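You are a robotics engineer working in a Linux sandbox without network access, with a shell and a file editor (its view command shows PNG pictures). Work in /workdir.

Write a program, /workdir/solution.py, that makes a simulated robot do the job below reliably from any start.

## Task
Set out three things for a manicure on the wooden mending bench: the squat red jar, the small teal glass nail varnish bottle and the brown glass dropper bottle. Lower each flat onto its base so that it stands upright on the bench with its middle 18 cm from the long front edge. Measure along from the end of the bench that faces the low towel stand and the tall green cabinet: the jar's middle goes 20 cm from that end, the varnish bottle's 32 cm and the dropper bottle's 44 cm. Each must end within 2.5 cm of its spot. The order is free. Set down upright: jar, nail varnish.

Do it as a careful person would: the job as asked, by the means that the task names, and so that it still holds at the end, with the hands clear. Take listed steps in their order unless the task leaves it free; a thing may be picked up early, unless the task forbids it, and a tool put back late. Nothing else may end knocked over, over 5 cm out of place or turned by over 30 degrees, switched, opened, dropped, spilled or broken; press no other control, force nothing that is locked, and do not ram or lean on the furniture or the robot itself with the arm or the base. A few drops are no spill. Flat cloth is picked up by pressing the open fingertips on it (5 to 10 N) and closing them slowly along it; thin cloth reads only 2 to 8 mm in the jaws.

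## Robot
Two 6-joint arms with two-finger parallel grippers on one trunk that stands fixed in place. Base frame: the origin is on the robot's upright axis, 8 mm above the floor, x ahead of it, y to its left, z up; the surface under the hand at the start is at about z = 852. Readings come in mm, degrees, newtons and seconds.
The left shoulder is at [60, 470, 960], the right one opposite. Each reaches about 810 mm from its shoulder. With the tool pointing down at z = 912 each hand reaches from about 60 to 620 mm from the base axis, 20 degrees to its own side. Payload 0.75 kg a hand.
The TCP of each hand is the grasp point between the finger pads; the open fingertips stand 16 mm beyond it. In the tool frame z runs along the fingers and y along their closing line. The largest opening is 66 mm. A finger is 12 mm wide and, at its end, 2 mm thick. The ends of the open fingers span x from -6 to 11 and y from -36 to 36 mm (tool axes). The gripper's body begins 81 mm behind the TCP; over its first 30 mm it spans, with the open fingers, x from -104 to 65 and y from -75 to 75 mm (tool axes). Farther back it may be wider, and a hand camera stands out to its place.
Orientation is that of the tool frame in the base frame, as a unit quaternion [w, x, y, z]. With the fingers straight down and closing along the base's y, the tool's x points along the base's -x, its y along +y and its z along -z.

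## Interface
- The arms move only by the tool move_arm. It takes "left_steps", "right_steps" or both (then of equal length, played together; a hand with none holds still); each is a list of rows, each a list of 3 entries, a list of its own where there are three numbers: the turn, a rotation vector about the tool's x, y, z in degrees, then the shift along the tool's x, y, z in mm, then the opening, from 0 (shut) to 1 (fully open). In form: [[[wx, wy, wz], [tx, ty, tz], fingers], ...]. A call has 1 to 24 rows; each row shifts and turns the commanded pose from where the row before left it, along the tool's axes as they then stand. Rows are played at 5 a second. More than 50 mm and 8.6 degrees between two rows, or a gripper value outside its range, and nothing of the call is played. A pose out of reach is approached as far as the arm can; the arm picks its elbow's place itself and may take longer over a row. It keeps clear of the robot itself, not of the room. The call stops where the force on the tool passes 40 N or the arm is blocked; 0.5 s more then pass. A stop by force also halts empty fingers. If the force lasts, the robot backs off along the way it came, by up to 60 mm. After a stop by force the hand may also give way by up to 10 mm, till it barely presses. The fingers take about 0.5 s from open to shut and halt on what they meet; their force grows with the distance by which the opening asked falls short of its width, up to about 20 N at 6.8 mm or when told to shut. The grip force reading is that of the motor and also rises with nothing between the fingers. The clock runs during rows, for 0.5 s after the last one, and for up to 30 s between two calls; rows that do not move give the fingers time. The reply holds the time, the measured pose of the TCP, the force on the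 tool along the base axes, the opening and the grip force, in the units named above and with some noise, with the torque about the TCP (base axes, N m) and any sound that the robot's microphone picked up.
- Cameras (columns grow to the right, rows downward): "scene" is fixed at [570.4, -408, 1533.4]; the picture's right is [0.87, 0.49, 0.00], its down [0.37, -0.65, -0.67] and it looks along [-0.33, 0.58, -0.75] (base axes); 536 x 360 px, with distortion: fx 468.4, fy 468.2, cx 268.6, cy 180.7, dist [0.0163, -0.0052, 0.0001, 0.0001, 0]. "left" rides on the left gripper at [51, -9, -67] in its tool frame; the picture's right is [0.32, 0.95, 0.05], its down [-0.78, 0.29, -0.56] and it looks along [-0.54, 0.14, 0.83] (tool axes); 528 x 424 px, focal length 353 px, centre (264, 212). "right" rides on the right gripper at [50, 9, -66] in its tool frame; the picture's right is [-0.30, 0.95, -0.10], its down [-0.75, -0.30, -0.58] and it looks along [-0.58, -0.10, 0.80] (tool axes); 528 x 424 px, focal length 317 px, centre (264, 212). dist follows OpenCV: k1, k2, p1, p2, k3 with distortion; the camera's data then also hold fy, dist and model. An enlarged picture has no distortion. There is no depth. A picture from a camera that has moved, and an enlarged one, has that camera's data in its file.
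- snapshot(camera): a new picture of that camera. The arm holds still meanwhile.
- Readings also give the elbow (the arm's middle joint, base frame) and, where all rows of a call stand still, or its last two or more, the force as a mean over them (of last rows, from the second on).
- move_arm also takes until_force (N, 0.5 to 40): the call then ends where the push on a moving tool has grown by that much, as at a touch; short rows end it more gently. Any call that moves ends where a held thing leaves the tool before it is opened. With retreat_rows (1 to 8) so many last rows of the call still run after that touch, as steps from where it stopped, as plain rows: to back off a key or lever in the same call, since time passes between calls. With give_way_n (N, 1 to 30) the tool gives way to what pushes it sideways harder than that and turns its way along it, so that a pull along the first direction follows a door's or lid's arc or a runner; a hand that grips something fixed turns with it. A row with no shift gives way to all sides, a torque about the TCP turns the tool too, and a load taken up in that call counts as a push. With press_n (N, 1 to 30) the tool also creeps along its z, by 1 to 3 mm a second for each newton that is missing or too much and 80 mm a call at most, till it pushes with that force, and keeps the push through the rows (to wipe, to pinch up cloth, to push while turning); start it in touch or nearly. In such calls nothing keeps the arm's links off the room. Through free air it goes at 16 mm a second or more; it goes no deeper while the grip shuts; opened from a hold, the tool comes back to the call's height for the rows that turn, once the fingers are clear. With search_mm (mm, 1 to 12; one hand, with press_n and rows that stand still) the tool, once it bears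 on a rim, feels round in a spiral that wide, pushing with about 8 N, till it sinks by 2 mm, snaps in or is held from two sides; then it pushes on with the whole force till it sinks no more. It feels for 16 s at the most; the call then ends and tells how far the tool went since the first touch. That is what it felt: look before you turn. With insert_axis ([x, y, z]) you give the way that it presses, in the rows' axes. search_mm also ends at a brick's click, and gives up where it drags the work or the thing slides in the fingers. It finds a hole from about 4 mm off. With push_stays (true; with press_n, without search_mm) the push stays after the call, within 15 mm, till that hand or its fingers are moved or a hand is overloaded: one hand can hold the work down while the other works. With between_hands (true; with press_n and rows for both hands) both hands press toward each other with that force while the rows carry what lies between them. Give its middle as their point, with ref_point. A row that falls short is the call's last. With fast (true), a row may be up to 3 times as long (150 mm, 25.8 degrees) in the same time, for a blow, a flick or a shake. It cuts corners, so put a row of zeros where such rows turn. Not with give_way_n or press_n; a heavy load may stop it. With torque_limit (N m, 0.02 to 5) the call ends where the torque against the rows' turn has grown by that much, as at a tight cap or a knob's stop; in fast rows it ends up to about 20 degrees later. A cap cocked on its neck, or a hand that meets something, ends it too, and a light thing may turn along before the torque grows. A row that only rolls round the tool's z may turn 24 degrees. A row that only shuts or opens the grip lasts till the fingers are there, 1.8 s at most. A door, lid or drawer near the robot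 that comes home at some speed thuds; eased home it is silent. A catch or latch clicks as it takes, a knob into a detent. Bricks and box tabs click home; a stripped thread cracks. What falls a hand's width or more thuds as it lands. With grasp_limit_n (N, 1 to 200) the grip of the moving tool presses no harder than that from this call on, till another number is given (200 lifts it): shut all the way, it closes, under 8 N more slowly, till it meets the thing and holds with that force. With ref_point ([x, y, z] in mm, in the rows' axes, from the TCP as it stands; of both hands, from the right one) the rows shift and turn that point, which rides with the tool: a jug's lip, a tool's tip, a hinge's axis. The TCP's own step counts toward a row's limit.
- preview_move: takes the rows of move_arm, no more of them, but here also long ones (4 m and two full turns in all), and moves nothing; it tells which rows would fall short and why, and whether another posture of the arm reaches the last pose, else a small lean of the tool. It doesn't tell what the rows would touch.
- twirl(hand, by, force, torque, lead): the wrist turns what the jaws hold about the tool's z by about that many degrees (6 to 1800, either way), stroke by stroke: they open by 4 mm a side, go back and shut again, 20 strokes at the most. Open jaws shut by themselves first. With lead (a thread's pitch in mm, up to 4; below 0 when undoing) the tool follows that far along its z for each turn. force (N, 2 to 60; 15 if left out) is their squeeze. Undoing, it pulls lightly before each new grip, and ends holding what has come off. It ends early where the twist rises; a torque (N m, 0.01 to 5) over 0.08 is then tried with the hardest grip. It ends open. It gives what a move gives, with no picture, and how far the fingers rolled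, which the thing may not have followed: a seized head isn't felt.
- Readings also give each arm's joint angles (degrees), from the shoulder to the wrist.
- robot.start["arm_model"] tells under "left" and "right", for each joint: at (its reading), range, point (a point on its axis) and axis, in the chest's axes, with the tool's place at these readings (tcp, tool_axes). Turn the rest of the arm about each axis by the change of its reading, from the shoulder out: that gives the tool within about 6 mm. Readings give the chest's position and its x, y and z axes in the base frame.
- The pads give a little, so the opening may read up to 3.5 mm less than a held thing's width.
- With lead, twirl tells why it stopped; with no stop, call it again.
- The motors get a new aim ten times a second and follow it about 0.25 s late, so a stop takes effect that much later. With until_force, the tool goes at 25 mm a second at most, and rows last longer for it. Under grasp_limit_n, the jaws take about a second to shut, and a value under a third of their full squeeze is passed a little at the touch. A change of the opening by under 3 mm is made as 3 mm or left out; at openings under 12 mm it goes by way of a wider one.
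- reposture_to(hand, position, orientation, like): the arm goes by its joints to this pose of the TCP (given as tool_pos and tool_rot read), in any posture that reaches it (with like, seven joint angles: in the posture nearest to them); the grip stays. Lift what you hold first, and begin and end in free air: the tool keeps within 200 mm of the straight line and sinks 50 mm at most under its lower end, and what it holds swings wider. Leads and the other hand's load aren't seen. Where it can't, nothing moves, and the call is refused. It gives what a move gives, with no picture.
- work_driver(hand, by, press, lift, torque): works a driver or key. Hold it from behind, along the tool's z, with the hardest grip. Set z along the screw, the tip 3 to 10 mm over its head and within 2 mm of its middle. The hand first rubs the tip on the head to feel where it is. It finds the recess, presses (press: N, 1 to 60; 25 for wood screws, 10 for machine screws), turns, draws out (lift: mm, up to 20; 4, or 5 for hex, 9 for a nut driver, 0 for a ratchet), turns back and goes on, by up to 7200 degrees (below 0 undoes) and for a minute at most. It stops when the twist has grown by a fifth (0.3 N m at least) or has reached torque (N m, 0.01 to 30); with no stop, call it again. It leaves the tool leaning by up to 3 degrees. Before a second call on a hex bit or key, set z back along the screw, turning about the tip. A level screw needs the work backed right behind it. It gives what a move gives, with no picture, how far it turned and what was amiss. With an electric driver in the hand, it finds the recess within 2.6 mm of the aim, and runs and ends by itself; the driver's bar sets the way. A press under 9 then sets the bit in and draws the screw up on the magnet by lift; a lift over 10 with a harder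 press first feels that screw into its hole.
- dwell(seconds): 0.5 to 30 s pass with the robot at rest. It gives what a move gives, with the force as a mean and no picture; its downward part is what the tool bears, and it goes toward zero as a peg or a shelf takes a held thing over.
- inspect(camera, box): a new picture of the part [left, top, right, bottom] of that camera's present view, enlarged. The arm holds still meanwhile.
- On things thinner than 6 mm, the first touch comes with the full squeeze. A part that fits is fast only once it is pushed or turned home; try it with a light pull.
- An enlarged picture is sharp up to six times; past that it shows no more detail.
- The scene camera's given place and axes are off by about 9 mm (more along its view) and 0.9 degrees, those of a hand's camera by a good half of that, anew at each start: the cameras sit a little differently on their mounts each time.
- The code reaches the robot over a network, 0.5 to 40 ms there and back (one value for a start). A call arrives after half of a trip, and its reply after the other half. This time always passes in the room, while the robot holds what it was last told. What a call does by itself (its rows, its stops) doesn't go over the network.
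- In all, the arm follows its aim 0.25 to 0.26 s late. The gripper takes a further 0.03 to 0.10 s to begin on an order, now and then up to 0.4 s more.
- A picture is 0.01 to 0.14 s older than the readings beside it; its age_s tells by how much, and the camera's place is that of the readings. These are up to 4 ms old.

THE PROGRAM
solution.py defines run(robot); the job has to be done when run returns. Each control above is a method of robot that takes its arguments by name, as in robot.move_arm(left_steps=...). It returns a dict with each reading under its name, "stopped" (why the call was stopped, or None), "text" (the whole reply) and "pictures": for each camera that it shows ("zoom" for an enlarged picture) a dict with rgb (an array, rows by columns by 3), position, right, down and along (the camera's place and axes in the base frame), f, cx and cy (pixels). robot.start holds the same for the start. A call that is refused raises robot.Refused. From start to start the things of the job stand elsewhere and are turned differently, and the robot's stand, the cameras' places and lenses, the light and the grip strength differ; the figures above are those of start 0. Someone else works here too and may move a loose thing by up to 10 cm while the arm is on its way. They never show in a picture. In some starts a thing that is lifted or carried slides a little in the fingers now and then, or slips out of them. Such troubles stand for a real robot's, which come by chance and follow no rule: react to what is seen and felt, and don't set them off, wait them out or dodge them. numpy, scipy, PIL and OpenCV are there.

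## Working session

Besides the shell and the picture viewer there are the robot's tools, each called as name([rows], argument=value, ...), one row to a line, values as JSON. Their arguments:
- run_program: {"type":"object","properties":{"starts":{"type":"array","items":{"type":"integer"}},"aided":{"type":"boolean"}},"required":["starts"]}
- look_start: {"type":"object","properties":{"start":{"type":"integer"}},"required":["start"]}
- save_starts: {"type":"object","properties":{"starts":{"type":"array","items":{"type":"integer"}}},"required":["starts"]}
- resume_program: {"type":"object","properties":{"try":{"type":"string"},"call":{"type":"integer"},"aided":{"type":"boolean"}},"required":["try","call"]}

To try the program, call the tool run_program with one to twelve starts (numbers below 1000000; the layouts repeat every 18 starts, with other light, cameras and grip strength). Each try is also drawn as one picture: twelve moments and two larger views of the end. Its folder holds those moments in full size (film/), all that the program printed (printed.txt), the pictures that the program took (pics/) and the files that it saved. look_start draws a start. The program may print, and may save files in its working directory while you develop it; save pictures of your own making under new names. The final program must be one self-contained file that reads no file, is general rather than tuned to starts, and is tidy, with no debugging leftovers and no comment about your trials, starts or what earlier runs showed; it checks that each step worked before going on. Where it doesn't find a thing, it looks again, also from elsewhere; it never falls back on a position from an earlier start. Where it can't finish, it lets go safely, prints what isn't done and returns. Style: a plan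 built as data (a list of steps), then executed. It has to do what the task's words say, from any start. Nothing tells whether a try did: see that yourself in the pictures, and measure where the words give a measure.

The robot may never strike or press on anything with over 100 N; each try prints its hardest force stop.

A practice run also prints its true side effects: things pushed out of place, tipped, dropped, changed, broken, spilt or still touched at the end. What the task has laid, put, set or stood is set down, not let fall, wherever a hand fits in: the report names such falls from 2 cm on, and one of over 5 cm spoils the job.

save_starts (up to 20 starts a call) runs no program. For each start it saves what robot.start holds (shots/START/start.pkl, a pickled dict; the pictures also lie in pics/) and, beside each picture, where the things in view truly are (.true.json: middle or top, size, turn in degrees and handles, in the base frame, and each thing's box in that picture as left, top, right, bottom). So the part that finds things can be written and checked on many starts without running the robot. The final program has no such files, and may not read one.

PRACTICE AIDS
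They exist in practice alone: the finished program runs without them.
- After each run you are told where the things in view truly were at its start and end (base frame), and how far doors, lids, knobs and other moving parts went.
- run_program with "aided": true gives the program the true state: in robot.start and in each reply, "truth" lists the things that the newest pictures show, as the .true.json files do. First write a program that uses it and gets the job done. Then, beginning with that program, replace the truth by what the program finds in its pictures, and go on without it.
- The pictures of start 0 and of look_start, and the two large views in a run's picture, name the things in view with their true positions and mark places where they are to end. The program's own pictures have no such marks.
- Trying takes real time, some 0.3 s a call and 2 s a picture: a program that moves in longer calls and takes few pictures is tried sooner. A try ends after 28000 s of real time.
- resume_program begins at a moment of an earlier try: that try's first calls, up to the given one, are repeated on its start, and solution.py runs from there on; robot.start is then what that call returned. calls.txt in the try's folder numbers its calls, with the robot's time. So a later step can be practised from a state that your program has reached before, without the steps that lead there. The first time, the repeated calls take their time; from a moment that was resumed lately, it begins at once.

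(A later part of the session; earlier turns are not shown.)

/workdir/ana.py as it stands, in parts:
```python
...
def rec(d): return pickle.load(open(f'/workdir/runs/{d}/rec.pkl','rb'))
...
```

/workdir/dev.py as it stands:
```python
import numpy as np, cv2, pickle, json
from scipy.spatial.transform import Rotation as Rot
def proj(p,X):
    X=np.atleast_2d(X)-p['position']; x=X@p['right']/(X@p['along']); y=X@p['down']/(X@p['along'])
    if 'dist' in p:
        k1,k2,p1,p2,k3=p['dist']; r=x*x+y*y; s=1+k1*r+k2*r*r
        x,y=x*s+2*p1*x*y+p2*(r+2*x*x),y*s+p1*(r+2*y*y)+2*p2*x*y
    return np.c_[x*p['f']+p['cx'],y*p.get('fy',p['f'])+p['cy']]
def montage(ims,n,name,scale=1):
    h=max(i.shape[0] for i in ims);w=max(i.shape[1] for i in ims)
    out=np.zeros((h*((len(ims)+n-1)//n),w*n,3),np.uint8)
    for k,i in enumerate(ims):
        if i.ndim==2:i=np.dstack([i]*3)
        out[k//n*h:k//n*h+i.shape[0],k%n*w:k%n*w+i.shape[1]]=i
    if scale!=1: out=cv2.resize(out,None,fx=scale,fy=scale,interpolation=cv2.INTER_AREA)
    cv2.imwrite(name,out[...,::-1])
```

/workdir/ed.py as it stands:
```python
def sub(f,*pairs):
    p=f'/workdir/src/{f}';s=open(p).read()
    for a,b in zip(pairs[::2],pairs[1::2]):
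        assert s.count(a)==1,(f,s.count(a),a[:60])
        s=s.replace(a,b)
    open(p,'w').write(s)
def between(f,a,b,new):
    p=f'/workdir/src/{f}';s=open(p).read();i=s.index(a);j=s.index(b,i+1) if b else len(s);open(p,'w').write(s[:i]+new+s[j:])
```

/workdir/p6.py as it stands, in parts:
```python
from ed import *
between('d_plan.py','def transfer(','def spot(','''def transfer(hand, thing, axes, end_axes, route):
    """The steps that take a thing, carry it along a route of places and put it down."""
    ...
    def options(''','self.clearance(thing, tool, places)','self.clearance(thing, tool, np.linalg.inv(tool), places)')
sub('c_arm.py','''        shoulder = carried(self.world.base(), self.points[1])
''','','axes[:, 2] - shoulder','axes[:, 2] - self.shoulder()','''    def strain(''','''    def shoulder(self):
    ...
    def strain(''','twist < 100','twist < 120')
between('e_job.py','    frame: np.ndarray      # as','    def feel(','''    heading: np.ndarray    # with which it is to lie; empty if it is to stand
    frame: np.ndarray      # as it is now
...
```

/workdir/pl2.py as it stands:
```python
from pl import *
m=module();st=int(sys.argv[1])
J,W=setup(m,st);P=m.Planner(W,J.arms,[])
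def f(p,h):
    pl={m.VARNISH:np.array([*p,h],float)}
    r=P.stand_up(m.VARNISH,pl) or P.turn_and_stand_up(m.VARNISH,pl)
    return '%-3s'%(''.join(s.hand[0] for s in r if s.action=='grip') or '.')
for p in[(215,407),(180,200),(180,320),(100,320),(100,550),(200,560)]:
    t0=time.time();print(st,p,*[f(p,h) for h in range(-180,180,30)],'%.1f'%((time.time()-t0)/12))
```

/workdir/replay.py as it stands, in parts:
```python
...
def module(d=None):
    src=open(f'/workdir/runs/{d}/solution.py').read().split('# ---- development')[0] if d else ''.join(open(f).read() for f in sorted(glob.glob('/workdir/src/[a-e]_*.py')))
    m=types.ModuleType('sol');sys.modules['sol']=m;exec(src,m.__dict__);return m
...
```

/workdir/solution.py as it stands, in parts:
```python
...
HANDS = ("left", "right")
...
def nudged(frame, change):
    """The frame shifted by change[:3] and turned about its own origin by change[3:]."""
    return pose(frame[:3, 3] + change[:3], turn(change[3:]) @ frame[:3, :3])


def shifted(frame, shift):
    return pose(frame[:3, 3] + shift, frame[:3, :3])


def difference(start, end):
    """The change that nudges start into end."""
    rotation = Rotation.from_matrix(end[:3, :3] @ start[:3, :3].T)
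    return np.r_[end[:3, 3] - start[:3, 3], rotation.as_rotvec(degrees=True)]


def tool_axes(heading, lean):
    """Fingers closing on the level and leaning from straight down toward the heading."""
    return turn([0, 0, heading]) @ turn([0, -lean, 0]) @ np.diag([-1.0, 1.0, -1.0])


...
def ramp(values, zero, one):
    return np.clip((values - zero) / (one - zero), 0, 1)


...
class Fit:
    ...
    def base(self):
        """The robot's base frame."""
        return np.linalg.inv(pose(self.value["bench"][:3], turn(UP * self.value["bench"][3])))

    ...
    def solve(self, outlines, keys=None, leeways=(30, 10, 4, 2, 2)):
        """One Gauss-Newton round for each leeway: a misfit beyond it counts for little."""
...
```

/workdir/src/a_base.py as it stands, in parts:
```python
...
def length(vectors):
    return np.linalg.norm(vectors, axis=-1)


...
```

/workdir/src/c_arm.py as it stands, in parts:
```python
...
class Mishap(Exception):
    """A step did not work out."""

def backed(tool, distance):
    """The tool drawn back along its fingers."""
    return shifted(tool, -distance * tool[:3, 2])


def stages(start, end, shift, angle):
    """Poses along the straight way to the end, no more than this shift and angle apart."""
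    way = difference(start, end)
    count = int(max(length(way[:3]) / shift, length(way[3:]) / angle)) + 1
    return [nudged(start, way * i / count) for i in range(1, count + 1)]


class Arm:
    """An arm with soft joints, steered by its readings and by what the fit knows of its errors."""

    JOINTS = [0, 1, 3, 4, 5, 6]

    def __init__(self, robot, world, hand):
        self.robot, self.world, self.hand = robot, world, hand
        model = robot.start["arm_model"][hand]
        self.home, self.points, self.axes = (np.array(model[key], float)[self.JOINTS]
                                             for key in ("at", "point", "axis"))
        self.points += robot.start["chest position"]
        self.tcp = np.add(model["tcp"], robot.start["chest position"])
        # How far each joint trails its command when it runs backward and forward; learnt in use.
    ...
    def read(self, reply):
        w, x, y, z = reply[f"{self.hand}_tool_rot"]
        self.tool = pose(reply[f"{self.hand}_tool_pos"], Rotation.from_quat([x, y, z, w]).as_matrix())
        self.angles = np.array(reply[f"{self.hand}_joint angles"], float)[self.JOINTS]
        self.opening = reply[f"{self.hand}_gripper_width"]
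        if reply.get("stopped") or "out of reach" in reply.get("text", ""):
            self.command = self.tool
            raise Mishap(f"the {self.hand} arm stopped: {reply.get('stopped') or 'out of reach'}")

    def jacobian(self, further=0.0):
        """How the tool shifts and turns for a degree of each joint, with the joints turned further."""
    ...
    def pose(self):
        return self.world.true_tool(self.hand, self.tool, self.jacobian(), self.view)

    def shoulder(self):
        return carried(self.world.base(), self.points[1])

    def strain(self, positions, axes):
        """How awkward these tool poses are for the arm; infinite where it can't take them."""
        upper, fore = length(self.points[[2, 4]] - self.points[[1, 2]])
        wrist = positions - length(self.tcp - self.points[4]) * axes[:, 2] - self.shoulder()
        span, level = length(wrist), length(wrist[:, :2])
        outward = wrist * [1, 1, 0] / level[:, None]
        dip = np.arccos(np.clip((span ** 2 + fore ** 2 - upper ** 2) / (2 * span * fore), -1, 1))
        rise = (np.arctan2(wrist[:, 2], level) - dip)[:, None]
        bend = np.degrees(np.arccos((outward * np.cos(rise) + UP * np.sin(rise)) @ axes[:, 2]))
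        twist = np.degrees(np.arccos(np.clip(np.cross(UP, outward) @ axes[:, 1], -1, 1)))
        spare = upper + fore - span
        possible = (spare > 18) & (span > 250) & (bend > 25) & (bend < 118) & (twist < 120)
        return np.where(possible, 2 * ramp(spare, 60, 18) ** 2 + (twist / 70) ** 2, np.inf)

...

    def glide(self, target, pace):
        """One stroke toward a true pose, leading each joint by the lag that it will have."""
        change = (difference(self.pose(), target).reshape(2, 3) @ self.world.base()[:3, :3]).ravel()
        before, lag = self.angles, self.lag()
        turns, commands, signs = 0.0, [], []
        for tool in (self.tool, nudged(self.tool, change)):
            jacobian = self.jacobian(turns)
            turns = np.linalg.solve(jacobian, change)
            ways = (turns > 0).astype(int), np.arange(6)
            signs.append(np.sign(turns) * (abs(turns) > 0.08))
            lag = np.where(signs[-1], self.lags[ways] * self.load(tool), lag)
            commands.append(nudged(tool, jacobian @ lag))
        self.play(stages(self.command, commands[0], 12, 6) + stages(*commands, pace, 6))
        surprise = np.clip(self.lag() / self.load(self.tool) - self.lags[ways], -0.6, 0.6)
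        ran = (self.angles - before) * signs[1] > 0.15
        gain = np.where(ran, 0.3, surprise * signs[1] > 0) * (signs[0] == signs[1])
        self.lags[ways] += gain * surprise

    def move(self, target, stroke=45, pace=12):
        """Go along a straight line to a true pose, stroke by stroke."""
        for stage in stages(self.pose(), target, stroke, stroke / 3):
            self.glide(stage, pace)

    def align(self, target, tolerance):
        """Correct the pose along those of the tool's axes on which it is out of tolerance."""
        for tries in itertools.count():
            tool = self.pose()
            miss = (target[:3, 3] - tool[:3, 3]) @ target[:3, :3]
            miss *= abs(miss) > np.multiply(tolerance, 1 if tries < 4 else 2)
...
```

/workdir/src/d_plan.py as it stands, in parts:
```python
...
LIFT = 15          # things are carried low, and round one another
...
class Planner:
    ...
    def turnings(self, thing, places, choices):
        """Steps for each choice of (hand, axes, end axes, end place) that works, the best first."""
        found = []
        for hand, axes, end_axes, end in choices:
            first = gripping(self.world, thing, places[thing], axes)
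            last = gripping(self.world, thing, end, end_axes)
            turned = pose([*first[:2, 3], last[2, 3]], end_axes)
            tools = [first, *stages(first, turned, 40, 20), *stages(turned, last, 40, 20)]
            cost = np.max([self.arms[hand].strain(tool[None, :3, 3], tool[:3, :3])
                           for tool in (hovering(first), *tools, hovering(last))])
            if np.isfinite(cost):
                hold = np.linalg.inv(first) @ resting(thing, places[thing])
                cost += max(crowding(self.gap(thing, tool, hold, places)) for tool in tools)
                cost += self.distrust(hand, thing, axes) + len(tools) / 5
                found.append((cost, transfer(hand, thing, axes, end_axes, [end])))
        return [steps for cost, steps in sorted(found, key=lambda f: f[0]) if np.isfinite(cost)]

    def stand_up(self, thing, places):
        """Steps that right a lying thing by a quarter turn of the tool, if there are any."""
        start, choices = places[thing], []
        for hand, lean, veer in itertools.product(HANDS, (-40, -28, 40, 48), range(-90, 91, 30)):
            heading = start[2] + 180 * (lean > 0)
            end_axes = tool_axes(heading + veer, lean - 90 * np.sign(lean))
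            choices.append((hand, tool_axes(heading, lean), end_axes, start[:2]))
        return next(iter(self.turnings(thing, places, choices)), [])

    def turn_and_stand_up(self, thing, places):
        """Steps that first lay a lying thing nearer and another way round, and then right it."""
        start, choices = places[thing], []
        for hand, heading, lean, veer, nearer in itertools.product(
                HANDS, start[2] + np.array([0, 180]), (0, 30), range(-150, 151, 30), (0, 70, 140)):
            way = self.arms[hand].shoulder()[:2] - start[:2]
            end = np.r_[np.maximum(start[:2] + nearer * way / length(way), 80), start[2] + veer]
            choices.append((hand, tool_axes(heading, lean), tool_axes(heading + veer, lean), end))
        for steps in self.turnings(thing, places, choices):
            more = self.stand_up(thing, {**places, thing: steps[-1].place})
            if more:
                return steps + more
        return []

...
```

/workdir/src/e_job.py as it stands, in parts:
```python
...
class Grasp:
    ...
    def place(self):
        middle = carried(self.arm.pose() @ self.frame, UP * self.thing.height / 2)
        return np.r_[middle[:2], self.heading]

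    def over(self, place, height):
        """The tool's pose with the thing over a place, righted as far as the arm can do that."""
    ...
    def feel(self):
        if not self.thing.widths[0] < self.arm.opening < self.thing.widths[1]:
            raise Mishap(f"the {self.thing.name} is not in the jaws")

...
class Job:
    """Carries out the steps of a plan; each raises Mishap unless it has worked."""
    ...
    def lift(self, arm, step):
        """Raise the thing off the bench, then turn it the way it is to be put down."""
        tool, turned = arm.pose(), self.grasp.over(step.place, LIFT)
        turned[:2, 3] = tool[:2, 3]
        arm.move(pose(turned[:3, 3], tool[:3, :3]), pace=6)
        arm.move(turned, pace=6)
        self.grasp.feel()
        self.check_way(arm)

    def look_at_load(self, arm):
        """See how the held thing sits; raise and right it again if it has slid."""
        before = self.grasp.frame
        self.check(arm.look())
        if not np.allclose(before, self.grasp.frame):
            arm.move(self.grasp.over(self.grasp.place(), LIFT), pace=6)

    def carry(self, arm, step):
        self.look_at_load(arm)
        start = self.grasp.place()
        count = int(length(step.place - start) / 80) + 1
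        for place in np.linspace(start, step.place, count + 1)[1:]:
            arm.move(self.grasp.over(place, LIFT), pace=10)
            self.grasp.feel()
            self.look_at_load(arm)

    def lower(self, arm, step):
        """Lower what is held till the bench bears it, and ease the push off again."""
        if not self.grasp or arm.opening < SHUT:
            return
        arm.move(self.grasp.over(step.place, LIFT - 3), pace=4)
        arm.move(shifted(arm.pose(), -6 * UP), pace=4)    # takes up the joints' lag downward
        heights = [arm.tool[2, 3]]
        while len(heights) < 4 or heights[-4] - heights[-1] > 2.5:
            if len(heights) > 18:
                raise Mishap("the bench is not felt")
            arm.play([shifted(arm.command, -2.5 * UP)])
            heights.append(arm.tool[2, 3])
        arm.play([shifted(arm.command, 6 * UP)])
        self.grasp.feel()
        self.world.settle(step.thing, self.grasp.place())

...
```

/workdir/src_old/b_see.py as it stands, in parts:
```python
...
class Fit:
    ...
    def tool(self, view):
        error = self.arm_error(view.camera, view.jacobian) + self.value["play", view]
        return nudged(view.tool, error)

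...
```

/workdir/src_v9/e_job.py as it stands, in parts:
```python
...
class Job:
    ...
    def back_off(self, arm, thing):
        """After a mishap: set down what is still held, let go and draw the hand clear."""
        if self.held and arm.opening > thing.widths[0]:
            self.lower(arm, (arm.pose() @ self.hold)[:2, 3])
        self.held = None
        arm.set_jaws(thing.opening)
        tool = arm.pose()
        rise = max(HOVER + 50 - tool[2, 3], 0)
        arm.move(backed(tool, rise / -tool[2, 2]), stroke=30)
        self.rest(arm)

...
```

View /workdir/runs/014_start30/film.png

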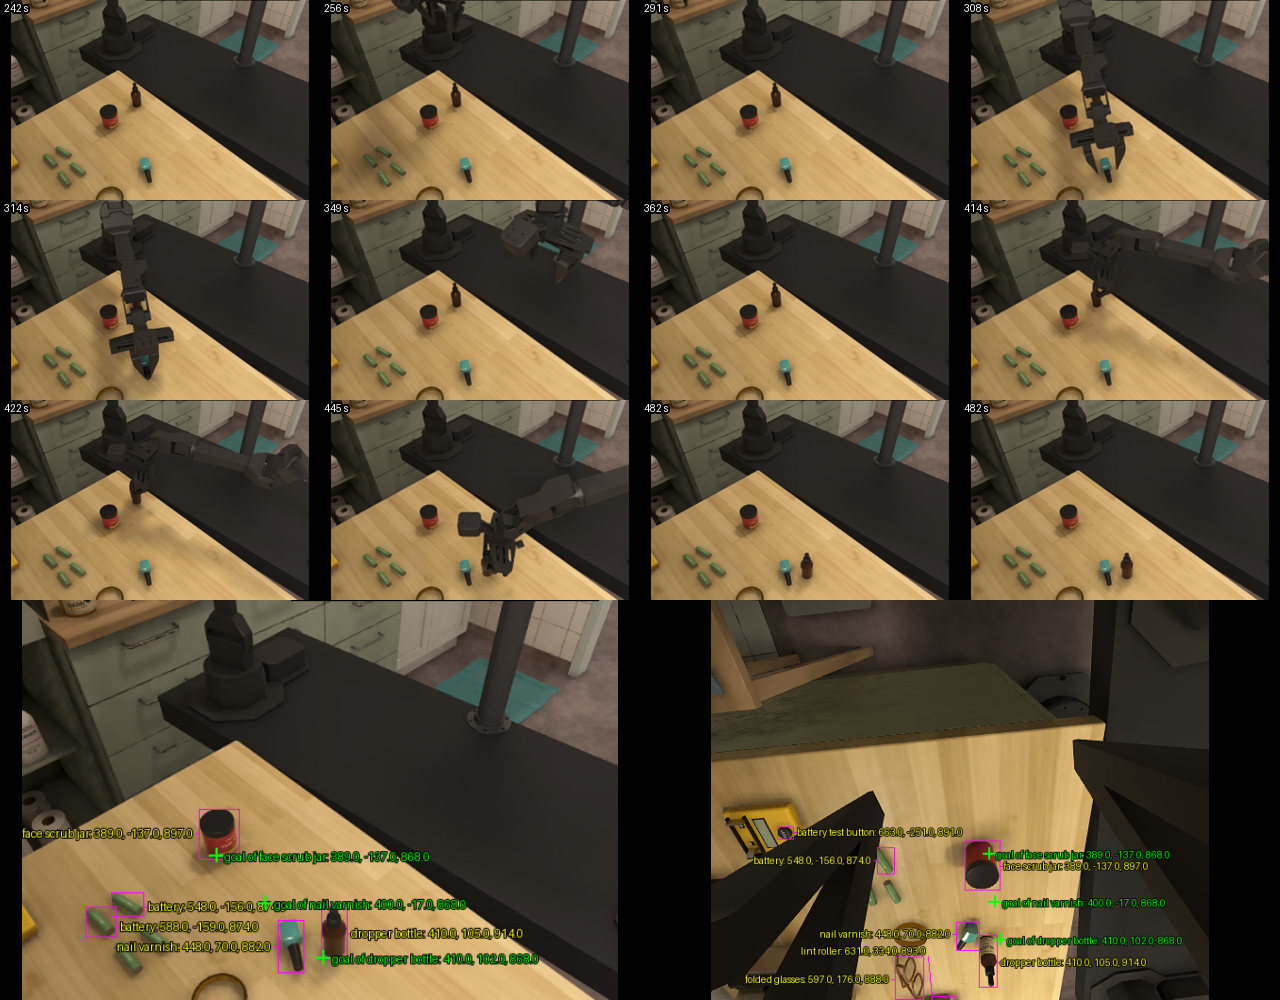

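```bash
cd /workdir && python - <<'E'
import ana,glob,numpy as np
L=ana.rec('014_start30')
for i in (36,38,40,41,45,46,47,58,59,60,61):
    r=L[i][2];print(i,r['right_contact_force'],r['right_torque'],r['time'])
print(np.array([np.hstack(x) for x in L[45][1]['right_steps']]));print(L[45][2]['text'][:300])
R=[]
for d in glob.glob('runs/01[01]*')+glob.glob('runs/009*'):
    for i,(n,kw,r,w) in enumerate(ana.rec(d[5:])):
        if n=='move_arm':
            h=list(kw)[0][:-6];R.append((round(np.linalg.norm(r[h+'_contact_force'])),r[h+'_contact_force'],r[h+'_joint angles'][3],d[5:],i,w[-22:]))
for r in sorted(R)[::-1][:12]: print(r)
E
```

```text
36 [-21.2, -27.9, -2.2] [0.2, -0.25, -0.03] 309.4
38 [-21.5, -28.6, -0.2] [0.38, -0.11, -0.07] 311.6
40 [-3.1, -2.6, -9.6] [0.22, -0.29, 0.01] 313.5
41 [23.2, 30.3, -0.3] [-0.26, 0.3, 0.05] 314.4
45 [-21.0, -27.6, -4.6] [0.18, -0.25, 0.04] 316.1
46 [-16.9, -22.6, -0.8] [-0.06, -0.1, 0.04] 317.9
47 [-2.6, -4.2, 2.3] [0.2, -0.09, -0.02] 319.1
58 [14.0, 21.2, 16.1] [-0.78, 0.46, 0.06] 327.1
59 [17.8, 24.8, 11.6] [-0.41, 0.22, -0.03] 327.9
60 [-17.2, -26.9, 1.3] [0.36, -0.18, -0.06] 329.4
61 [22.6, 31.4, 2.0] [-0.35, 0.24, 0.0] 331.5
[[-0.2 -0.4  0.1 -2.9  0.7 -1.8  0. ]
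 [-0.   0.1 -0.   8.8 -0.2 -3.4  0. ]
 [-0.   0.1 -0.   8.8 -0.2 -3.4  0. ]
 [-0.   0.1 -0.   8.8 -0.2 -3.3  0. ]
 [-0.   0.1 -0.   8.8 -0.2 -3.3  0. ]]
time: 316.1
left_tool_pos: [374.7, 428.7, 1172.0]
left_tool_rot: [-0.013, 0.708, 0.706, -0.008]
left_contact_force: [-3.9, 0.0, -5.6]
left_torque: [-0.11, -0.3, -0.02]
left_gripper_width: 66.0
left_finger_force: 0.0
left_joint angles: [7.6, -2.9, 0.0, 71.6, -0.2, 113.0, -82.6]
left_elbow: [103.9, 46
(40, [28.5, 27.5, 0.7], 45.7, '010_start52', 94, '>lift>align>move>glide')
(39, [28.1, 26.3, -1.1], 47.7, '010_start52', 90, 'roach>align>move>glide')
(37, [26.6, 25.0, 0.5], 48.5, '010_start52', 87, 'roach>align>move>glide')
(37, [13.5, 34.0, 1.9], 41.7, '011_start25', 141, 'lift>align>move>glide')
(36, [25.6, 24.7, -0.4], 47.2, '011_start24', 39, 'lift>align>move>glide')
(36, [-15.6, -31.3, -7.5], 34.8, '010_start18', 99, 'empt>let_go>move>glide')
(34, [25.1, 23.3, 0.1], 48.5, '009_start6', 40, 'take>align>move>glide')
(34, [24.3, 23.4, -1.0], 57.1, '010_start52', 99, 'tempt>carry>move>glide')
(34, [-16.7, 27.1, -10.6], 29.0, '010_start18', 395, 'empt>let_go>move>glide')
(33, [24.8, 22.5, 0.5], 54.2, '010_start52', 84, 'roach>align>move>glide')
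(33, [23.8, 22.7, -0.6], 52.1, '011_start23', 43, 'carry>move>glide')
(33, [22.8, 22.8, 8.4], 48.5, '010_start18', 173, 'pt>approach>move>glide')
```

```bash
cd /workdir && cat > fr.py <<'E'
from replay import *
m=module()
for d in sorted(glob.glob('runs/01[014]*')+glob.glob('runs/00[89]*')):
    L=ana.rec(d[5:]);A={h:m.Arm(types.SimpleNamespace(start=L[0][2]),None,h) for h in m.HANDS};T={h:[] for h in m.HANDS};S={h:[] for h in m.HANDS};el=99;mx=0
    for i,(n,kw,r,w) in enumerate(L):
        if n in('move_arm','reposture_to'):
            h=kw.get('hand') or list(kw)[0][:-6];a=A[h];a.read({**r,'stopped':None,'text':''});J=a.jacobian();J[:3]*=180/np.pi/1000
            (T if n=='move_arm' else S)[h].append(J.T@np.r_[r[h+'_contact_force'],r[h+'_torque']]);mx=max(mx,m.length(r[h+'_contact_force']))
            if 'carry' in w or 'lift' in w: el=min(el,a.angles[2])
    print(d[5:],'minelbow %.0f max %.0f'%(el,mx),*[(np.percentile(abs(np.array(T[h])),85,axis=0)[[0,1,2,4]]*100).round().astype(int) for h in T if T[h]],'swing',(np.max(abs(np.array(S['right'][:6])),axis=0)[[0,1,2,4]]*100).round().astype(int))
print(m.length(a.points[[2,4]]-a.points[[1,2]]),m.length(a.tcp-a.points[4]),a.points[1])
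E
python fr.py
```

```text
008_start1 minelbow 62 max 27 [ 59 350 548 382] [ 53 356 614 377] swing [ 67 182 549 365]
008_start2 minelbow 47 max 35 [ 72 358 556 398] [ 73 317 618 472] swing [ 63 217 525 408]
008_start3 minelbow 72 max 26 [ 54 431 587 362] [ 60 371 548 371] swing [105 188 554 454]
008_start5 minelbow 47 max 32 [ 76 383 514 341] [ 66 381 634 446] swing [ 75 246 575 454]
008_start6 minelbow 54 max 32 [ 53 536 695 394] [143 402 575 412] swing [106 183 533 438]
008_start7 minelbow 57 max 29 [ 66 398 595 405] [ 51 337 616 486] swing [ 72 181 541 430]
008_start8 minelbow 61 max 31 [ 85 408 651 417] [ 59 396 609 474] swing [ 81 253 604 464]
008_start9 minelbow 58 max 39 [ 62 453 621 392] [ 60 352 569 445] swing [ 74 249 516 432]
009_start11 minelbow 51 max 29 [116 300 542 406] [ 40 439 622 406] swing [ 79 248 541 419]
009_start14 minelbow 60 max 31 [109 396 598 412] [ 62 491 627 335] swing [ 47 245 612 436]
009_start15 minelbow 63 max 27 [ 46 426 633 361] [ 65 367 584 412] swing [ 85 293 556 440]
009_start17 minelbow 50 max 28 [ 78 399 593 432] [ 89 280 550 407] swing [ 74 279 529 382]
009_start6 minelbow 56 max 34 [ 60 429 652 399] [163 370 572 432] swing [ 53 256 563 381]
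010_start18 minelbow 58 max 36 [ 58 437 622 423] [ 84 473 663 444] swing [100 189 586 427]
010_start19 minelbow 54 max 28 [ 56 307 574 397] [ 47 382 574 387] swing [ 54 194 567 441]
010_start20 minelbow 42 max 32 [ 64 368 576 396] [ 58 355 655 534] swing [ 49 171 549 446]
010_start26 minelbow 51 max 29 [ 86 380 657 412] [ 52 386 585 427] swing [ 71 177 555 454]
010_start28 minelbow 46 max 31 [ 59 352 605 449] [ 65 393 639 502] swing [ 78 208 559 430]
010_start30 minelbow 58 max 26 [ 68 246 522 356] [ 54 413 596 433] swing [ 50 298 644 455]
010_start31 minelbow 46 max 32 [ 61 426 669 471] [ 68 312 549 381] swing [ 57 185 526 384]
010_start52 minelbow 43 max 40 [ 95 367 574 435] [212 340 705 589] swing [ 50 243 623 474]
011_start18 minelbow 58 max 28 [ 42 435 644 416] [100 445 670 435] swing [ 45 205 592 435]
011_start21 minelbow 69 max 26 [ 57 436 610 355] [ 41 403 564 415] swing [ 43 204 553 380]
011_start22 minelbow 55 max 30 [ 62 485 637 398] [ 69 378 572 407] swing [ 77 248 529 401]
011_start23 minelbow 46 max 33 [ 79 357 576 418] [113 361 601 430] swing [ 72 277 592 406]
011_start24 minelbow 46 max 36 [ 47 500 647 410] [ 91 348 558 420] swing [ 44 260 517 394]
011_start25 minelbow 39 max 37 [ 72 343 591 425] [ 60 360 596 481] swing [ 80 183 509 381]
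011_start27 minelbow 37 max 31 [ 61 439 630 411] [ 54 361 554 376] swing [ 68 226 497 394]
011_start30 minelbow 58 max 28 [ 69 325 500 344] [ 50 385 594 407] swing [ 51 302 619 438]
014_start30 minelbow 30 max 39 [ 70 366 627 551] [ 53 493 742 595] swing [ 69 235 628 459]
[305.9 300. ] 199.71447118323704 [  60.2 -470.1  959.9]
```

```bash
cd /workdir && cat > fr.py <<'E'
from replay import *
m=module()
def tau(a,F):
    J=a.jacobian();w=-199.7*a.tool[:3,2];Jw=J[:3,:3]*180/np.pi+np.cross(J[3:,:3].T,w).T
    return Jw.T@F/1000,(J[:3,:3]*180/np.pi).T@F/1000
if __name__=='__main__':
 for d in ['014_start30','010_start52','011_start27','011_start25']:
    L=ana.rec(d);A={h:m.Arm(types.SimpleNamespace(start=L[0][2]),None,h) for h in m.HANDS};R=[]
    for i,(n,kw,r,w) in enumerate(L):
        if n in('move_arm','reposture_to'):
            h=kw.get('hand') or list(kw)[0][:-6];a=A[h];q=a.angles;a.read({**r,'stopped':None,'text':''});dq=a.angles-q;F=np.array(r[h+'_contact_force'])
            if dq[1]*dq[2]<0 and abs(dq[1:3]).min()>.3 or m.length(F)>33:R.append((a.angles[2],h[0],i,round(m.length(F)),*tau(a,F),dq[1:3],a.angles[4]))
    print(d)
    R.sort(key=lambda r:r[0])
    for r in R[:9]+R[9::12]: print(*r)
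E
python fr.py
```

```text
014_start30
29.8 l 118 9 [ 0.  -1.1 -1. ] [ 0.2 -3.  -2.9] [ 0.4 -0.6] 77.8
30.4 l 117 29 [ 0.  -1.1  0.9] [-0.5  4.7  6.7] [ 0.3 -3.4] 77.4
33.4 l 112 27 [ 0.6 -2.8  0.2] [0.2 2.5 5.5] [ 4.  -3.6] 74.7
33.8 l 115 2 [0.6 0.8 0.4] [0.7 1.  0.7] [-0.3  0.4] 74.2
36.2 r 46 28 [ 0.2 -3.   0.3] [0.4 1.9 5.3] [ 2.2 -3.2] 59.3
37.0 l 110 29 [ 0.2 -2.   1. ] [-0.3  3.7  6.7] [ 5.  -5.4] 75.4
37.5 r 41 38 [-0.5  4.9 -0.2] [-0.8 -1.7 -6.7] [ 0.  -0.5] 58.7
38.0 l 107 33 [ 0.4  3.9 -0.3] [ 1.1 -2.6 -6.9] [-0.1 -0.3] 77.1
38.0 l 108 34 [ 0.5  3.3 -0.7] [ 1.2 -3.3 -7.3] [-0.2  0. ] 76.8
38.1 l 100 29 [ 0.1 -2.6  0.7] [-0.4  3.2  6.6] [ 0.4 -0.8] 85.3
51.3 r 32 28 [ 0.2 -3.   1.4] [0.5 2.  6.4] [ 4.9 -3.4] 54.7
57.6 r 64 29 [ 0.4  4.5 -1.1] [ 0.3 -0.7 -6.3] [-4.4  3.5] 57.3
62.7 l 123 24 [ 0.6  4.  -1.1] [ 1.  -0.6 -5.6] [-7.2 13. ] 61.9
72.3 r 68 22 [-0.2  4.5 -1. ] [-0.5  0.2 -5.3] [-10.5  10.2] 65.9
93.3 l 147 15 [ 0.3  3.5 -0.8] [ 0.1  0.9 -3.4] [-4.   0.8] 50.0
010_start52
42.1 l 156 32 [ 0.4 -1.7  1.7] [0.1 4.6 8. ] [  9.4 -16.3] 71.8
45.3 r 95 33 [-0.8 -2.5  1.6] [1.5 3.1 7.2] [ 1.1 -0.4] 59.6
45.7 r 94 40 [-0.4  5.1 -1. ] [-3.4 -1.5 -7.5] [-1.8  3. ] 61.1
46.2 r 88 31 [-0.4 -3.1  1.2] [1.8 2.1 6.4] [ 3.1 -2.3] 59.4
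47.7 r 90 39 [-0.8  4.8 -1.2] [-3.8 -1.5 -7.5] [-1.   1.5] 58.5
48.4 r 85 32 [-0.2 -2.   2.1] [2.2 3.6 7.8] [ 5.1 -5.8] 61.6
48.5 r 87 37 [-0.3  4.3 -1.3] [-3.2 -1.9 -7.5] [0.  0.1] 61.6
52.1 l 35 26 [-0.1 -2.9  1.3] [-1.7  1.3  5.5] [ 4.  -3.7] 49.7
52.1 l 179 21 [-0.2 -2.   1.2] [-0.3  1.3  4.6] [ 2.3 -3.7] 116.5
52.3 l 5 23 [ 0.2 -1.7  1.5] [0.1 1.8 5. ] [ 2.6 -4.1] 116.3
58.4 l 154 24 [ 0.2 -2.   1.9] [-0.2  2.6  6.5] [ 3.5 -5.4] 57.8
67.0 r 102 26 [-0.4  5.4 -0.8] [-2.   0.7 -5.4] [-3.1  2.1] 61.9
71.4 r 2 18 [ 0.2  2.9 -1.3] [ 0.2 -0.1 -4.3] [-16.7   1.7] 112.4
90.9 r 106 22 [ 0.2  3.5 -2.2] [-0.7 -0.6 -6.4] [-6.2 10.1] 59.5
106.5 l 145 15 [-0.7 -1.3  2.7] [-1.   1.7  5.7] [ 6.2 -9.2] 49.1
011_start27
42.3 r 130 30 [-0.6 -2.2  1.3] [0.  2.9 6.4] [ 4.5 -4.8] 52.1
47.1 r 128 26 [-0.5 -2.1  1.4] [0.1 2.5 6. ] [ 4.6 -5. ] 51.8
52.1 r 126 27 [-0.5 -1.9  1.9] [0.1 2.9 6.7] [ 5.7 -5.1] 51.8
52.4 l 5 26 [ 0.3 -1.9  1.8] [0.1 2.1 5.8] [ 2.5 -3.8] 116.2
52.4 l 227 26 [ 0.4 -2.6  1.5] [0.2 1.6 5.6] [ 2.8 -4. ] 116.3
54.1 r 15 21 [ 0.  -2.2  1.2] [0.  1.1 4.6] [  6.8 -15.6] 115.7
54.4 r 237 21 [ 0.2 -1.9  1.3] [0.2 1.3 4.6] [  6.6 -15.4] 115.2
55.5 r 138 31 [ 0.   4.9 -1. ] [-0.8 -0.  -5.9] [-9.7 18.8] 48.2
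56.2 l 3 23 [-0.4 -1.5  1.9] [-0.1  1.8  5.2] [ 14.6 -16.3] 117.2
56.4 l 225 27 [-0.5 -1.6  2.4] [-0.2  2.3  6.3] [ 14.6 -16.1] 116.9
68.9 r 47 22 [-0.7 -1.1  2.6] [-1.   3.2  6.9] [ 5.  -8.5] 69.1
77.1 r 64 18 [-0.1  3.5 -1. ] [-0.1 -0.1 -4.5] [-14.5  13.4] 84.4
82.8 l 94 23 [-0.2  3.9 -1.8] [-0.8 -0.4 -6.2] [-2.1  3.2] 60.0
100.4 r 145 18 [ 0.5  4.2 -1.1] [-0.3  1.9 -3.4] [-4.4  7.1] 33.6
116.4 l 192 12 [-0.2  3.2 -0.5] [-0.1  1.4 -2.3] [-0.4  0.5] 37.3
011_start25
41.7 r 141 37 [-0.   4.6 -0.6] [-0.  -2.2 -7.4] [-0.7  2.6] 66.3
44.3 r 138 30 [ 0.5 -4.1  0.5] [0.6 1.3 5.9] [ 0.4 -0.7] 63.3
45.0 r 136 29 [ 0.3 -2.4  1.4] [0.4 3.2 6.9] [ 4.1 -3.7] 62.9
48.7 r 134 26 [ 0.6 -2.4  1.3] [0.8 2.4 6.1] [ 3.2 -1.4] 63.0
50.1 r 132 26 [ 0.2 -1.8  1.7] [0.2 3.2 6.7] [ 3.6 -0.8] 64.6
51.1 r 128 27 [ 0.2 -1.3  2.1] [0.3 4.  7.5] [ 0.6 -1.2] 71.9
52.3 r 127 25 [-0.7 -2.2  1.5] [-0.7  2.6  6.3] [ 15.9 -18.5] 70.9
52.4 l 186 24 [ 0.2 -2.7  1.2] [0.1 1.2 5.1] [ 2.4 -3.7] 116.2
52.6 l 5 24 [ 0.7 -2.5  1.3] [0.5 1.4 5.2] [ 2.4 -3.4] 116.1
54.0 r 15 21 [ 0.6 -2.4  1.1] [0.6 1.1 4.6] [  6.8 -15.7] 115.6
65.1 l 94 28 [ 0.6  4.7 -1.4] [ 0.8 -0.4 -6.4] [-3.1  5.4] 55.0
71.1 r 17 18 [ 0.1  2.  -1.8] [ 0.1 -0.8 -4.5] [-14.1  17.1] 113.0
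77.8 l 98 26 [ 0.2  4.4 -1.9] [ 0.1 -0.2 -6.5] [-1.8  3.1] 49.6
85.5 l 74 16 [-0.6 -2.   1.8] [-0.5  1.1  4.8] [ 6.6 -1.4] 79.8
100.3 l 26 16 [-0.3 -2.   2.2] [-0.4  0.9  5.2] [ 4.6 -1.1] 38.9
```

```bash
cd /workdir && cat > p7.py <<'E'
from ed import *
sub('c_arm.py','''def backed(''','''class ForceStop(Mishap):
    """The force reading has stopped the arm."""


def backed(''','''        if reply.get("stopped") or "out of reach" in reply.get("text", ""):
            self.command = self.tool
            raise Mishap(f"the {self.hand} arm stopped: {reply.get('stopped') or 'out of reach'}")
''','''        if reply.get("stopped") or "out of reach" in reply.get("text", ""):
            self.command = self.tool
            reason = reply.get("stopped") or f"out of the {self.hand} arm's reach"
            raise ForceStop(reason) if "force" in reason else Mishap(reason)
''','2 * ramp(spare, 60, 18)','4 * ramp(spare, 80, 18)','''    def glide(''','''    def change_to(self, target):
        """The change, in the base's axes, that takes the tool to a true pose."""
        return (difference(self.pose(), target).reshape(2, 3) @ self.world.base()[:3, :3]).ravel()

    def glide(''','''        change = (difference(self.pose(), target).reshape(2, 3) @ self.world.base()[:3, :3]).ravel()
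        before, lag = self.angles, self.lag()
''','''        change, before, lag = self.change_to(target), self.angles, self.lag()
''','''    def move(self''','''    def zigzag(self, target):
        """Go in short rises and falls. On a stretched arm, the friction of shoulder and elbow
        reads as a large force if they turn opposite ways; like this, they never do."""
        for stage in stages(self.pose(), target, 6, 4):
            inverse = np.linalg.inv(self.jacobian())
            rising = np.minimum(inverse[1:3] @ self.change_to(stage), 0) - 0.3
            shift = self.world.base()[:3, :3] @ np.linalg.solve(inverse[:3, :3], [0, *rising])
            self.glide(shifted(self.pose(), shift), 6)
            self.glide(stage, 6)

    def move(self''','''            self.glide(stage, pace)
''','''            try:
                self.glide(stage, pace)
            except ForceStop:
                if self.angles[2] > self.STRETCHED:
                    raise
                self.zigzag(stage)
''','''    JOINTS = [0, 1, 3, 4, 5, 6]
''','''    JOINTS = [0, 1, 3, 4, 5, 6]    # those of the readings that move
    STRETCHED = 62                 # the elbow's angle in a stretched arm, at the most
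''')
sub('d_plan.py','''            turned = pose([*first[:2, 3], last[2, 3]], end_axes)
            tools = [first, *stages(first, turned, 40, 20), *stages(turned, last, 40, 20)]
''','''            tools = [first, *stages(pose([*first[:2, 3], last[2, 3]], axes), last, 30, 15)]
''','''        for hand, lean, veer in itertools.product(HANDS, (-40, -28, 40, 48), range(-90, 91, 30)):
            heading = start[2] + 180 * (lean > 0)
            end_axes = tool_axes(heading + veer, lean - 90 * np.sign(lean))
            choices.append((hand, tool_axes(heading, lean), end_axes, start[:2]))
''','''        for hand, lean, veer in itertools.product(HANDS, (-40, -28, 44), range(-120, 121, 30)):
            heading = start[2] + 180 * (lean > 0)
            axes = tool_axes(heading, lean), tool_axes(heading + veer, lean - 90 * np.sign(lean))
            choices += [(hand, *axes, end) for end in self.nearer(hand, start)]
''','''        for hand, heading, lean, veer, nearer in itertools.product(
                HANDS, start[2] + np.array([0, 180]), (0, 30), range(-150, 151, 30), (0, 70, 140)):
            way = self.arms[hand].shoulder()[:2] - start[:2]
            end = np.r_[np.maximum(start[:2] + nearer * way / length(way), 80), start[2] + veer]
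            choices.append((hand, tool_axes(heading, lean), tool_axes(heading + veer, lean), end))
''','''        for hand, heading, lean, veer in itertools.product(
                HANDS, (start[2], start[2] + 180), (0, 22, 44), range(-150, 151, 30)):
            axes = tool_axes(heading, lean), tool_axes(heading + veer, lean)
            choices += [(hand, *axes, np.r_[end, start[2] + veer])
                        for end in self.nearer(hand, start)]
''','''    def stand_up(''','''    def nearer(self, hand, place):
        """A place, and others on the bench that are nearer to that hand's shoulder."""
        way = self.arms[hand].shoulder()[:2] - place[:2]
        return [np.maximum(place[:2] + step * way / length(way), 80) for step in (0, 70, 140)]

    def stand_up(''','self.turnings(thing, places, choices):','self.turnings(thing, places, choices)[:40]:')
between('e_job.py','''        """Raise the thing off''','        self.grasp.feel()','''        tool = arm.pose()
        tool[2, 3] = self.grasp.over(step.place, LIFT)[2, 3]
        arm.move(tool, pace=6)
''')
between('e_job.py','''        start = self.grasp.place()''','    def lower','''        way = None
        while not way or len(way) > 1:
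            way = stages(arm.pose(), self.grasp.over(step.place, LIFT), 80, 30)
            arm.move(way[0], pace=10)
            self.grasp.feel()
            self.look_at_load(arm)

''')
sub('e_job.py','''        way = None
        while not way or len(way) > 1:
            way = stages(arm.pose(), self.grasp.over(step.place, LIFT), 80, 30)
            arm.move(way[0], pace=10)
''','''        count = len(stages(arm.pose(), self.grasp.over(step.place, LIFT), 80, 30))
        for remaining in range(count, 0, -1):
            way = difference(arm.pose(), self.grasp.over(step.place, LIFT))
            way[[0, 1, 3, 4, 5]] /= remaining
            arm.move(nudged(arm.pose(), way), pace=10)
''')
E
python p7.py && ./build.sh; export OMP_NUM_THREADS=1; python pl2.py 30 > o1 & python pl2.py 5 >o2; wait; cat o1 o2
cat src/[a-e]_*.py > solution.py; cat >> solution.py <<'E'

def run(robot):
    job=Job(robot);arm=job.arms['right'];arm.jaws=0
    job.world.value['bench'][:]=[0,0,868,0]
    arm.command=arm.tool
    r0=arm.read
    def read(r):
        print(np.round(r['right_tool_pos']).astype(int).tolist(),round(length(r['right_contact_force'])),r['right_joint angles'][3],'STOP'*bool(r['stopped']),end='; ');r0(r)
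    arm.read=read
    x,y,z,w=Rotation.from_matrix(arm.tool[:3,:3]).as_quat().tolist()
    arm.move(shifted(arm.pose(),np.array([-48,-64,0])),pace=10)
E
```

```text
1384 solution.py
30 (215, 407) l   r   rr  r   lr  lr  lr  rl  rl  l   ll  ll  3.6
30 (180, 200) r   rr  rr  r   r   rr  rr  rl  rl  l   l   r   3.2
30 (180, 320) r   r   rr  r   r   lr  ll  rl  rl  l   ll  ll  3.0
30 (100, 320) l   r   rr  r   r   lr  lr  rl  l   l   ll  l   2.3
30 (100, 550) l   l   l   ll  ll  ll  ll  l   l   l   ll  ll  5.2
30 (200, 560) l   l   l   ll  ll  ll  ll  ll  l   l   l   ll  3.2
5 (215, 407) r   rr  r   .   .   .   .   .   .   .   l   ll  2.1
5 (180, 200) rr  rr  r   r   rr  rr  rr  rr  rr  rr  r   r   4.6
5 (180, 320) r   rr  r   r   .   rr  rr  rr  rr  .   .   r   3.8
5 (100, 320) r   rr  r   r   rr  rr  rr  rr  rr  rr  ll  r   5.7
5 (100, 550) l   rl  rr  rr  ll  ll  ll  rl  l   l   ll  ll  5.5
5 (200, 560) l   .   .   .   ll  ll  .   .   .   l   ll  ll  3.1
```

resume_program(try="014_start30", call=245, aided=true)

```text
start 30: the program crashed; ended at 316 s after 0 calls; force stops 1, the hardest at 40 N; side effects: varnish tipped; varnish is still touched; picture: runs/015_start30/film.png
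truly, at the start (base frame, mm): face scrub jar middle [441.0, -25.0, 897.0], turned -161.0 degrees; nail varnish middle [424.0, 112.0, 901.0], turned -33.0 degrees; dropper bottle middle [279.0, -135.0, 914.0], turned 1.0 degrees; battery middle [548.0, -156.0, 874.0], turned -80.0 degrees; battery middle [555.0, -81.0, 874.0], turned -85.0 degrees; battery middle [588.0, -159.0, 874.0], turned -90.0 degrees; battery middle [595.0, -85.0, 874.0], turned -95.0 degrees; bangle middle [556.0, 49.0, 874.0], turned 175.0 degrees; folded glasses middle [597.0, 176.0, 888.0], turned -90.0 degrees; battery test button middle [663.0, -251.0, 891.0], slid to -0.0 (shut 0.0, open 3.0); battery tester middle [693.0, -254.0, 883.0], turned -95.0 degrees; lint roller middle [631.0, 334.0, 893.0], turned -175.0 degrees
truly, at the end (base frame, mm): face scrub jar middle [389.0, -137.0, 897.0], turned -162.0 degrees; nail varnish middle [445.0, 66.0, 910.0], turned -36.0 degrees; dropper bottle middle [279.0, -135.0, 914.0], turned 1.0 degrees; bangle middle [556.0, 49.0, 874.0], turned 175.0 degrees; folded glasses middle [597.0, 176.0, 888.0], turned -90.0 degrees; battery middle [555.0, -81.0, 874.0], turned -85.0 degrees; battery middle [595.0, -85.0, 874.0], turned -95.0 degrees; battery middle [548.0, -156.0, 874.0], turned -80.0 degrees; ultrasonic cleaner button middle [727.0, 85.0, 898.0], slid to -0.0 (shut 0.0, open 3.0); battery middle [588.0, -159.0, 874.0], turned -90.0 degrees; lint roller middle [631.0, 334.0, 893.0], turned -175.0 degrees; sewing tape measure middle [590.0, 464.0, 875.0], turned -125.0 degrees; ultrasonic cleaner middle [822.0, 137.0, 905.0], turned -95.0 degrees; cleaning tank middle [835.0, 136.0, 960.0], turned -95.0 degrees; battery charger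 middle [810.0, -123.0, 884.0], turned -95.0 degrees; battery tester middle [693.0, -254.0, 883.0], turned -95.0 degrees
truly, parts that move: battery test button slides from 0 (shut) to 3 (open) mm: -0 at the start, -0 to -0 on the way, -0 at the end; battery tester front contact spring slides from 0 (shut) to 4 (open) mm: -0 at the start, -0 to -0 on the way, -0 at the end; top right bench drawer slides from 0 (shut) to 408 (open) mm: 0 at the start, 0 to 0 on the way, 0 at the end; second right bench drawer slides from 0 (shut) to 408 (open) mm: 0 at the start, 0 to 0 on the way, 0 at the end; ultrasonic cleaner button slides from 0 (shut) to 3 (open) mm: -0 at the start, -0 to -0 on the way, -0 at the end
Traceback (most recent call last):
  File "solution.py", line 1362, in run
    job=Job(robot);arm=job.arms['right'];arm.jaws=0
  File "solution.py", line 1181, in __init__
    self.arms = {hand: Arm(robot, self.world, hand) for hand in HANDS}
                       ~~~^^^^^^^^^^^^^^^^^^^^^^^^^
  File "solution.py", line 753, in __init__
    self.read(robot.start)
    ~~~~~~~~~^^^^^^^^^^^^^
  File "solution.py", line 764, in read
    raise ForceStop(reason) if "force" in reason else Mishap(reason)
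<run_path>.ForceStop: stopped in row 3 (right hand): the force on the tool passed its limit at 40 N (the readings are from after the stop); the commanded pose is now the measured one
```

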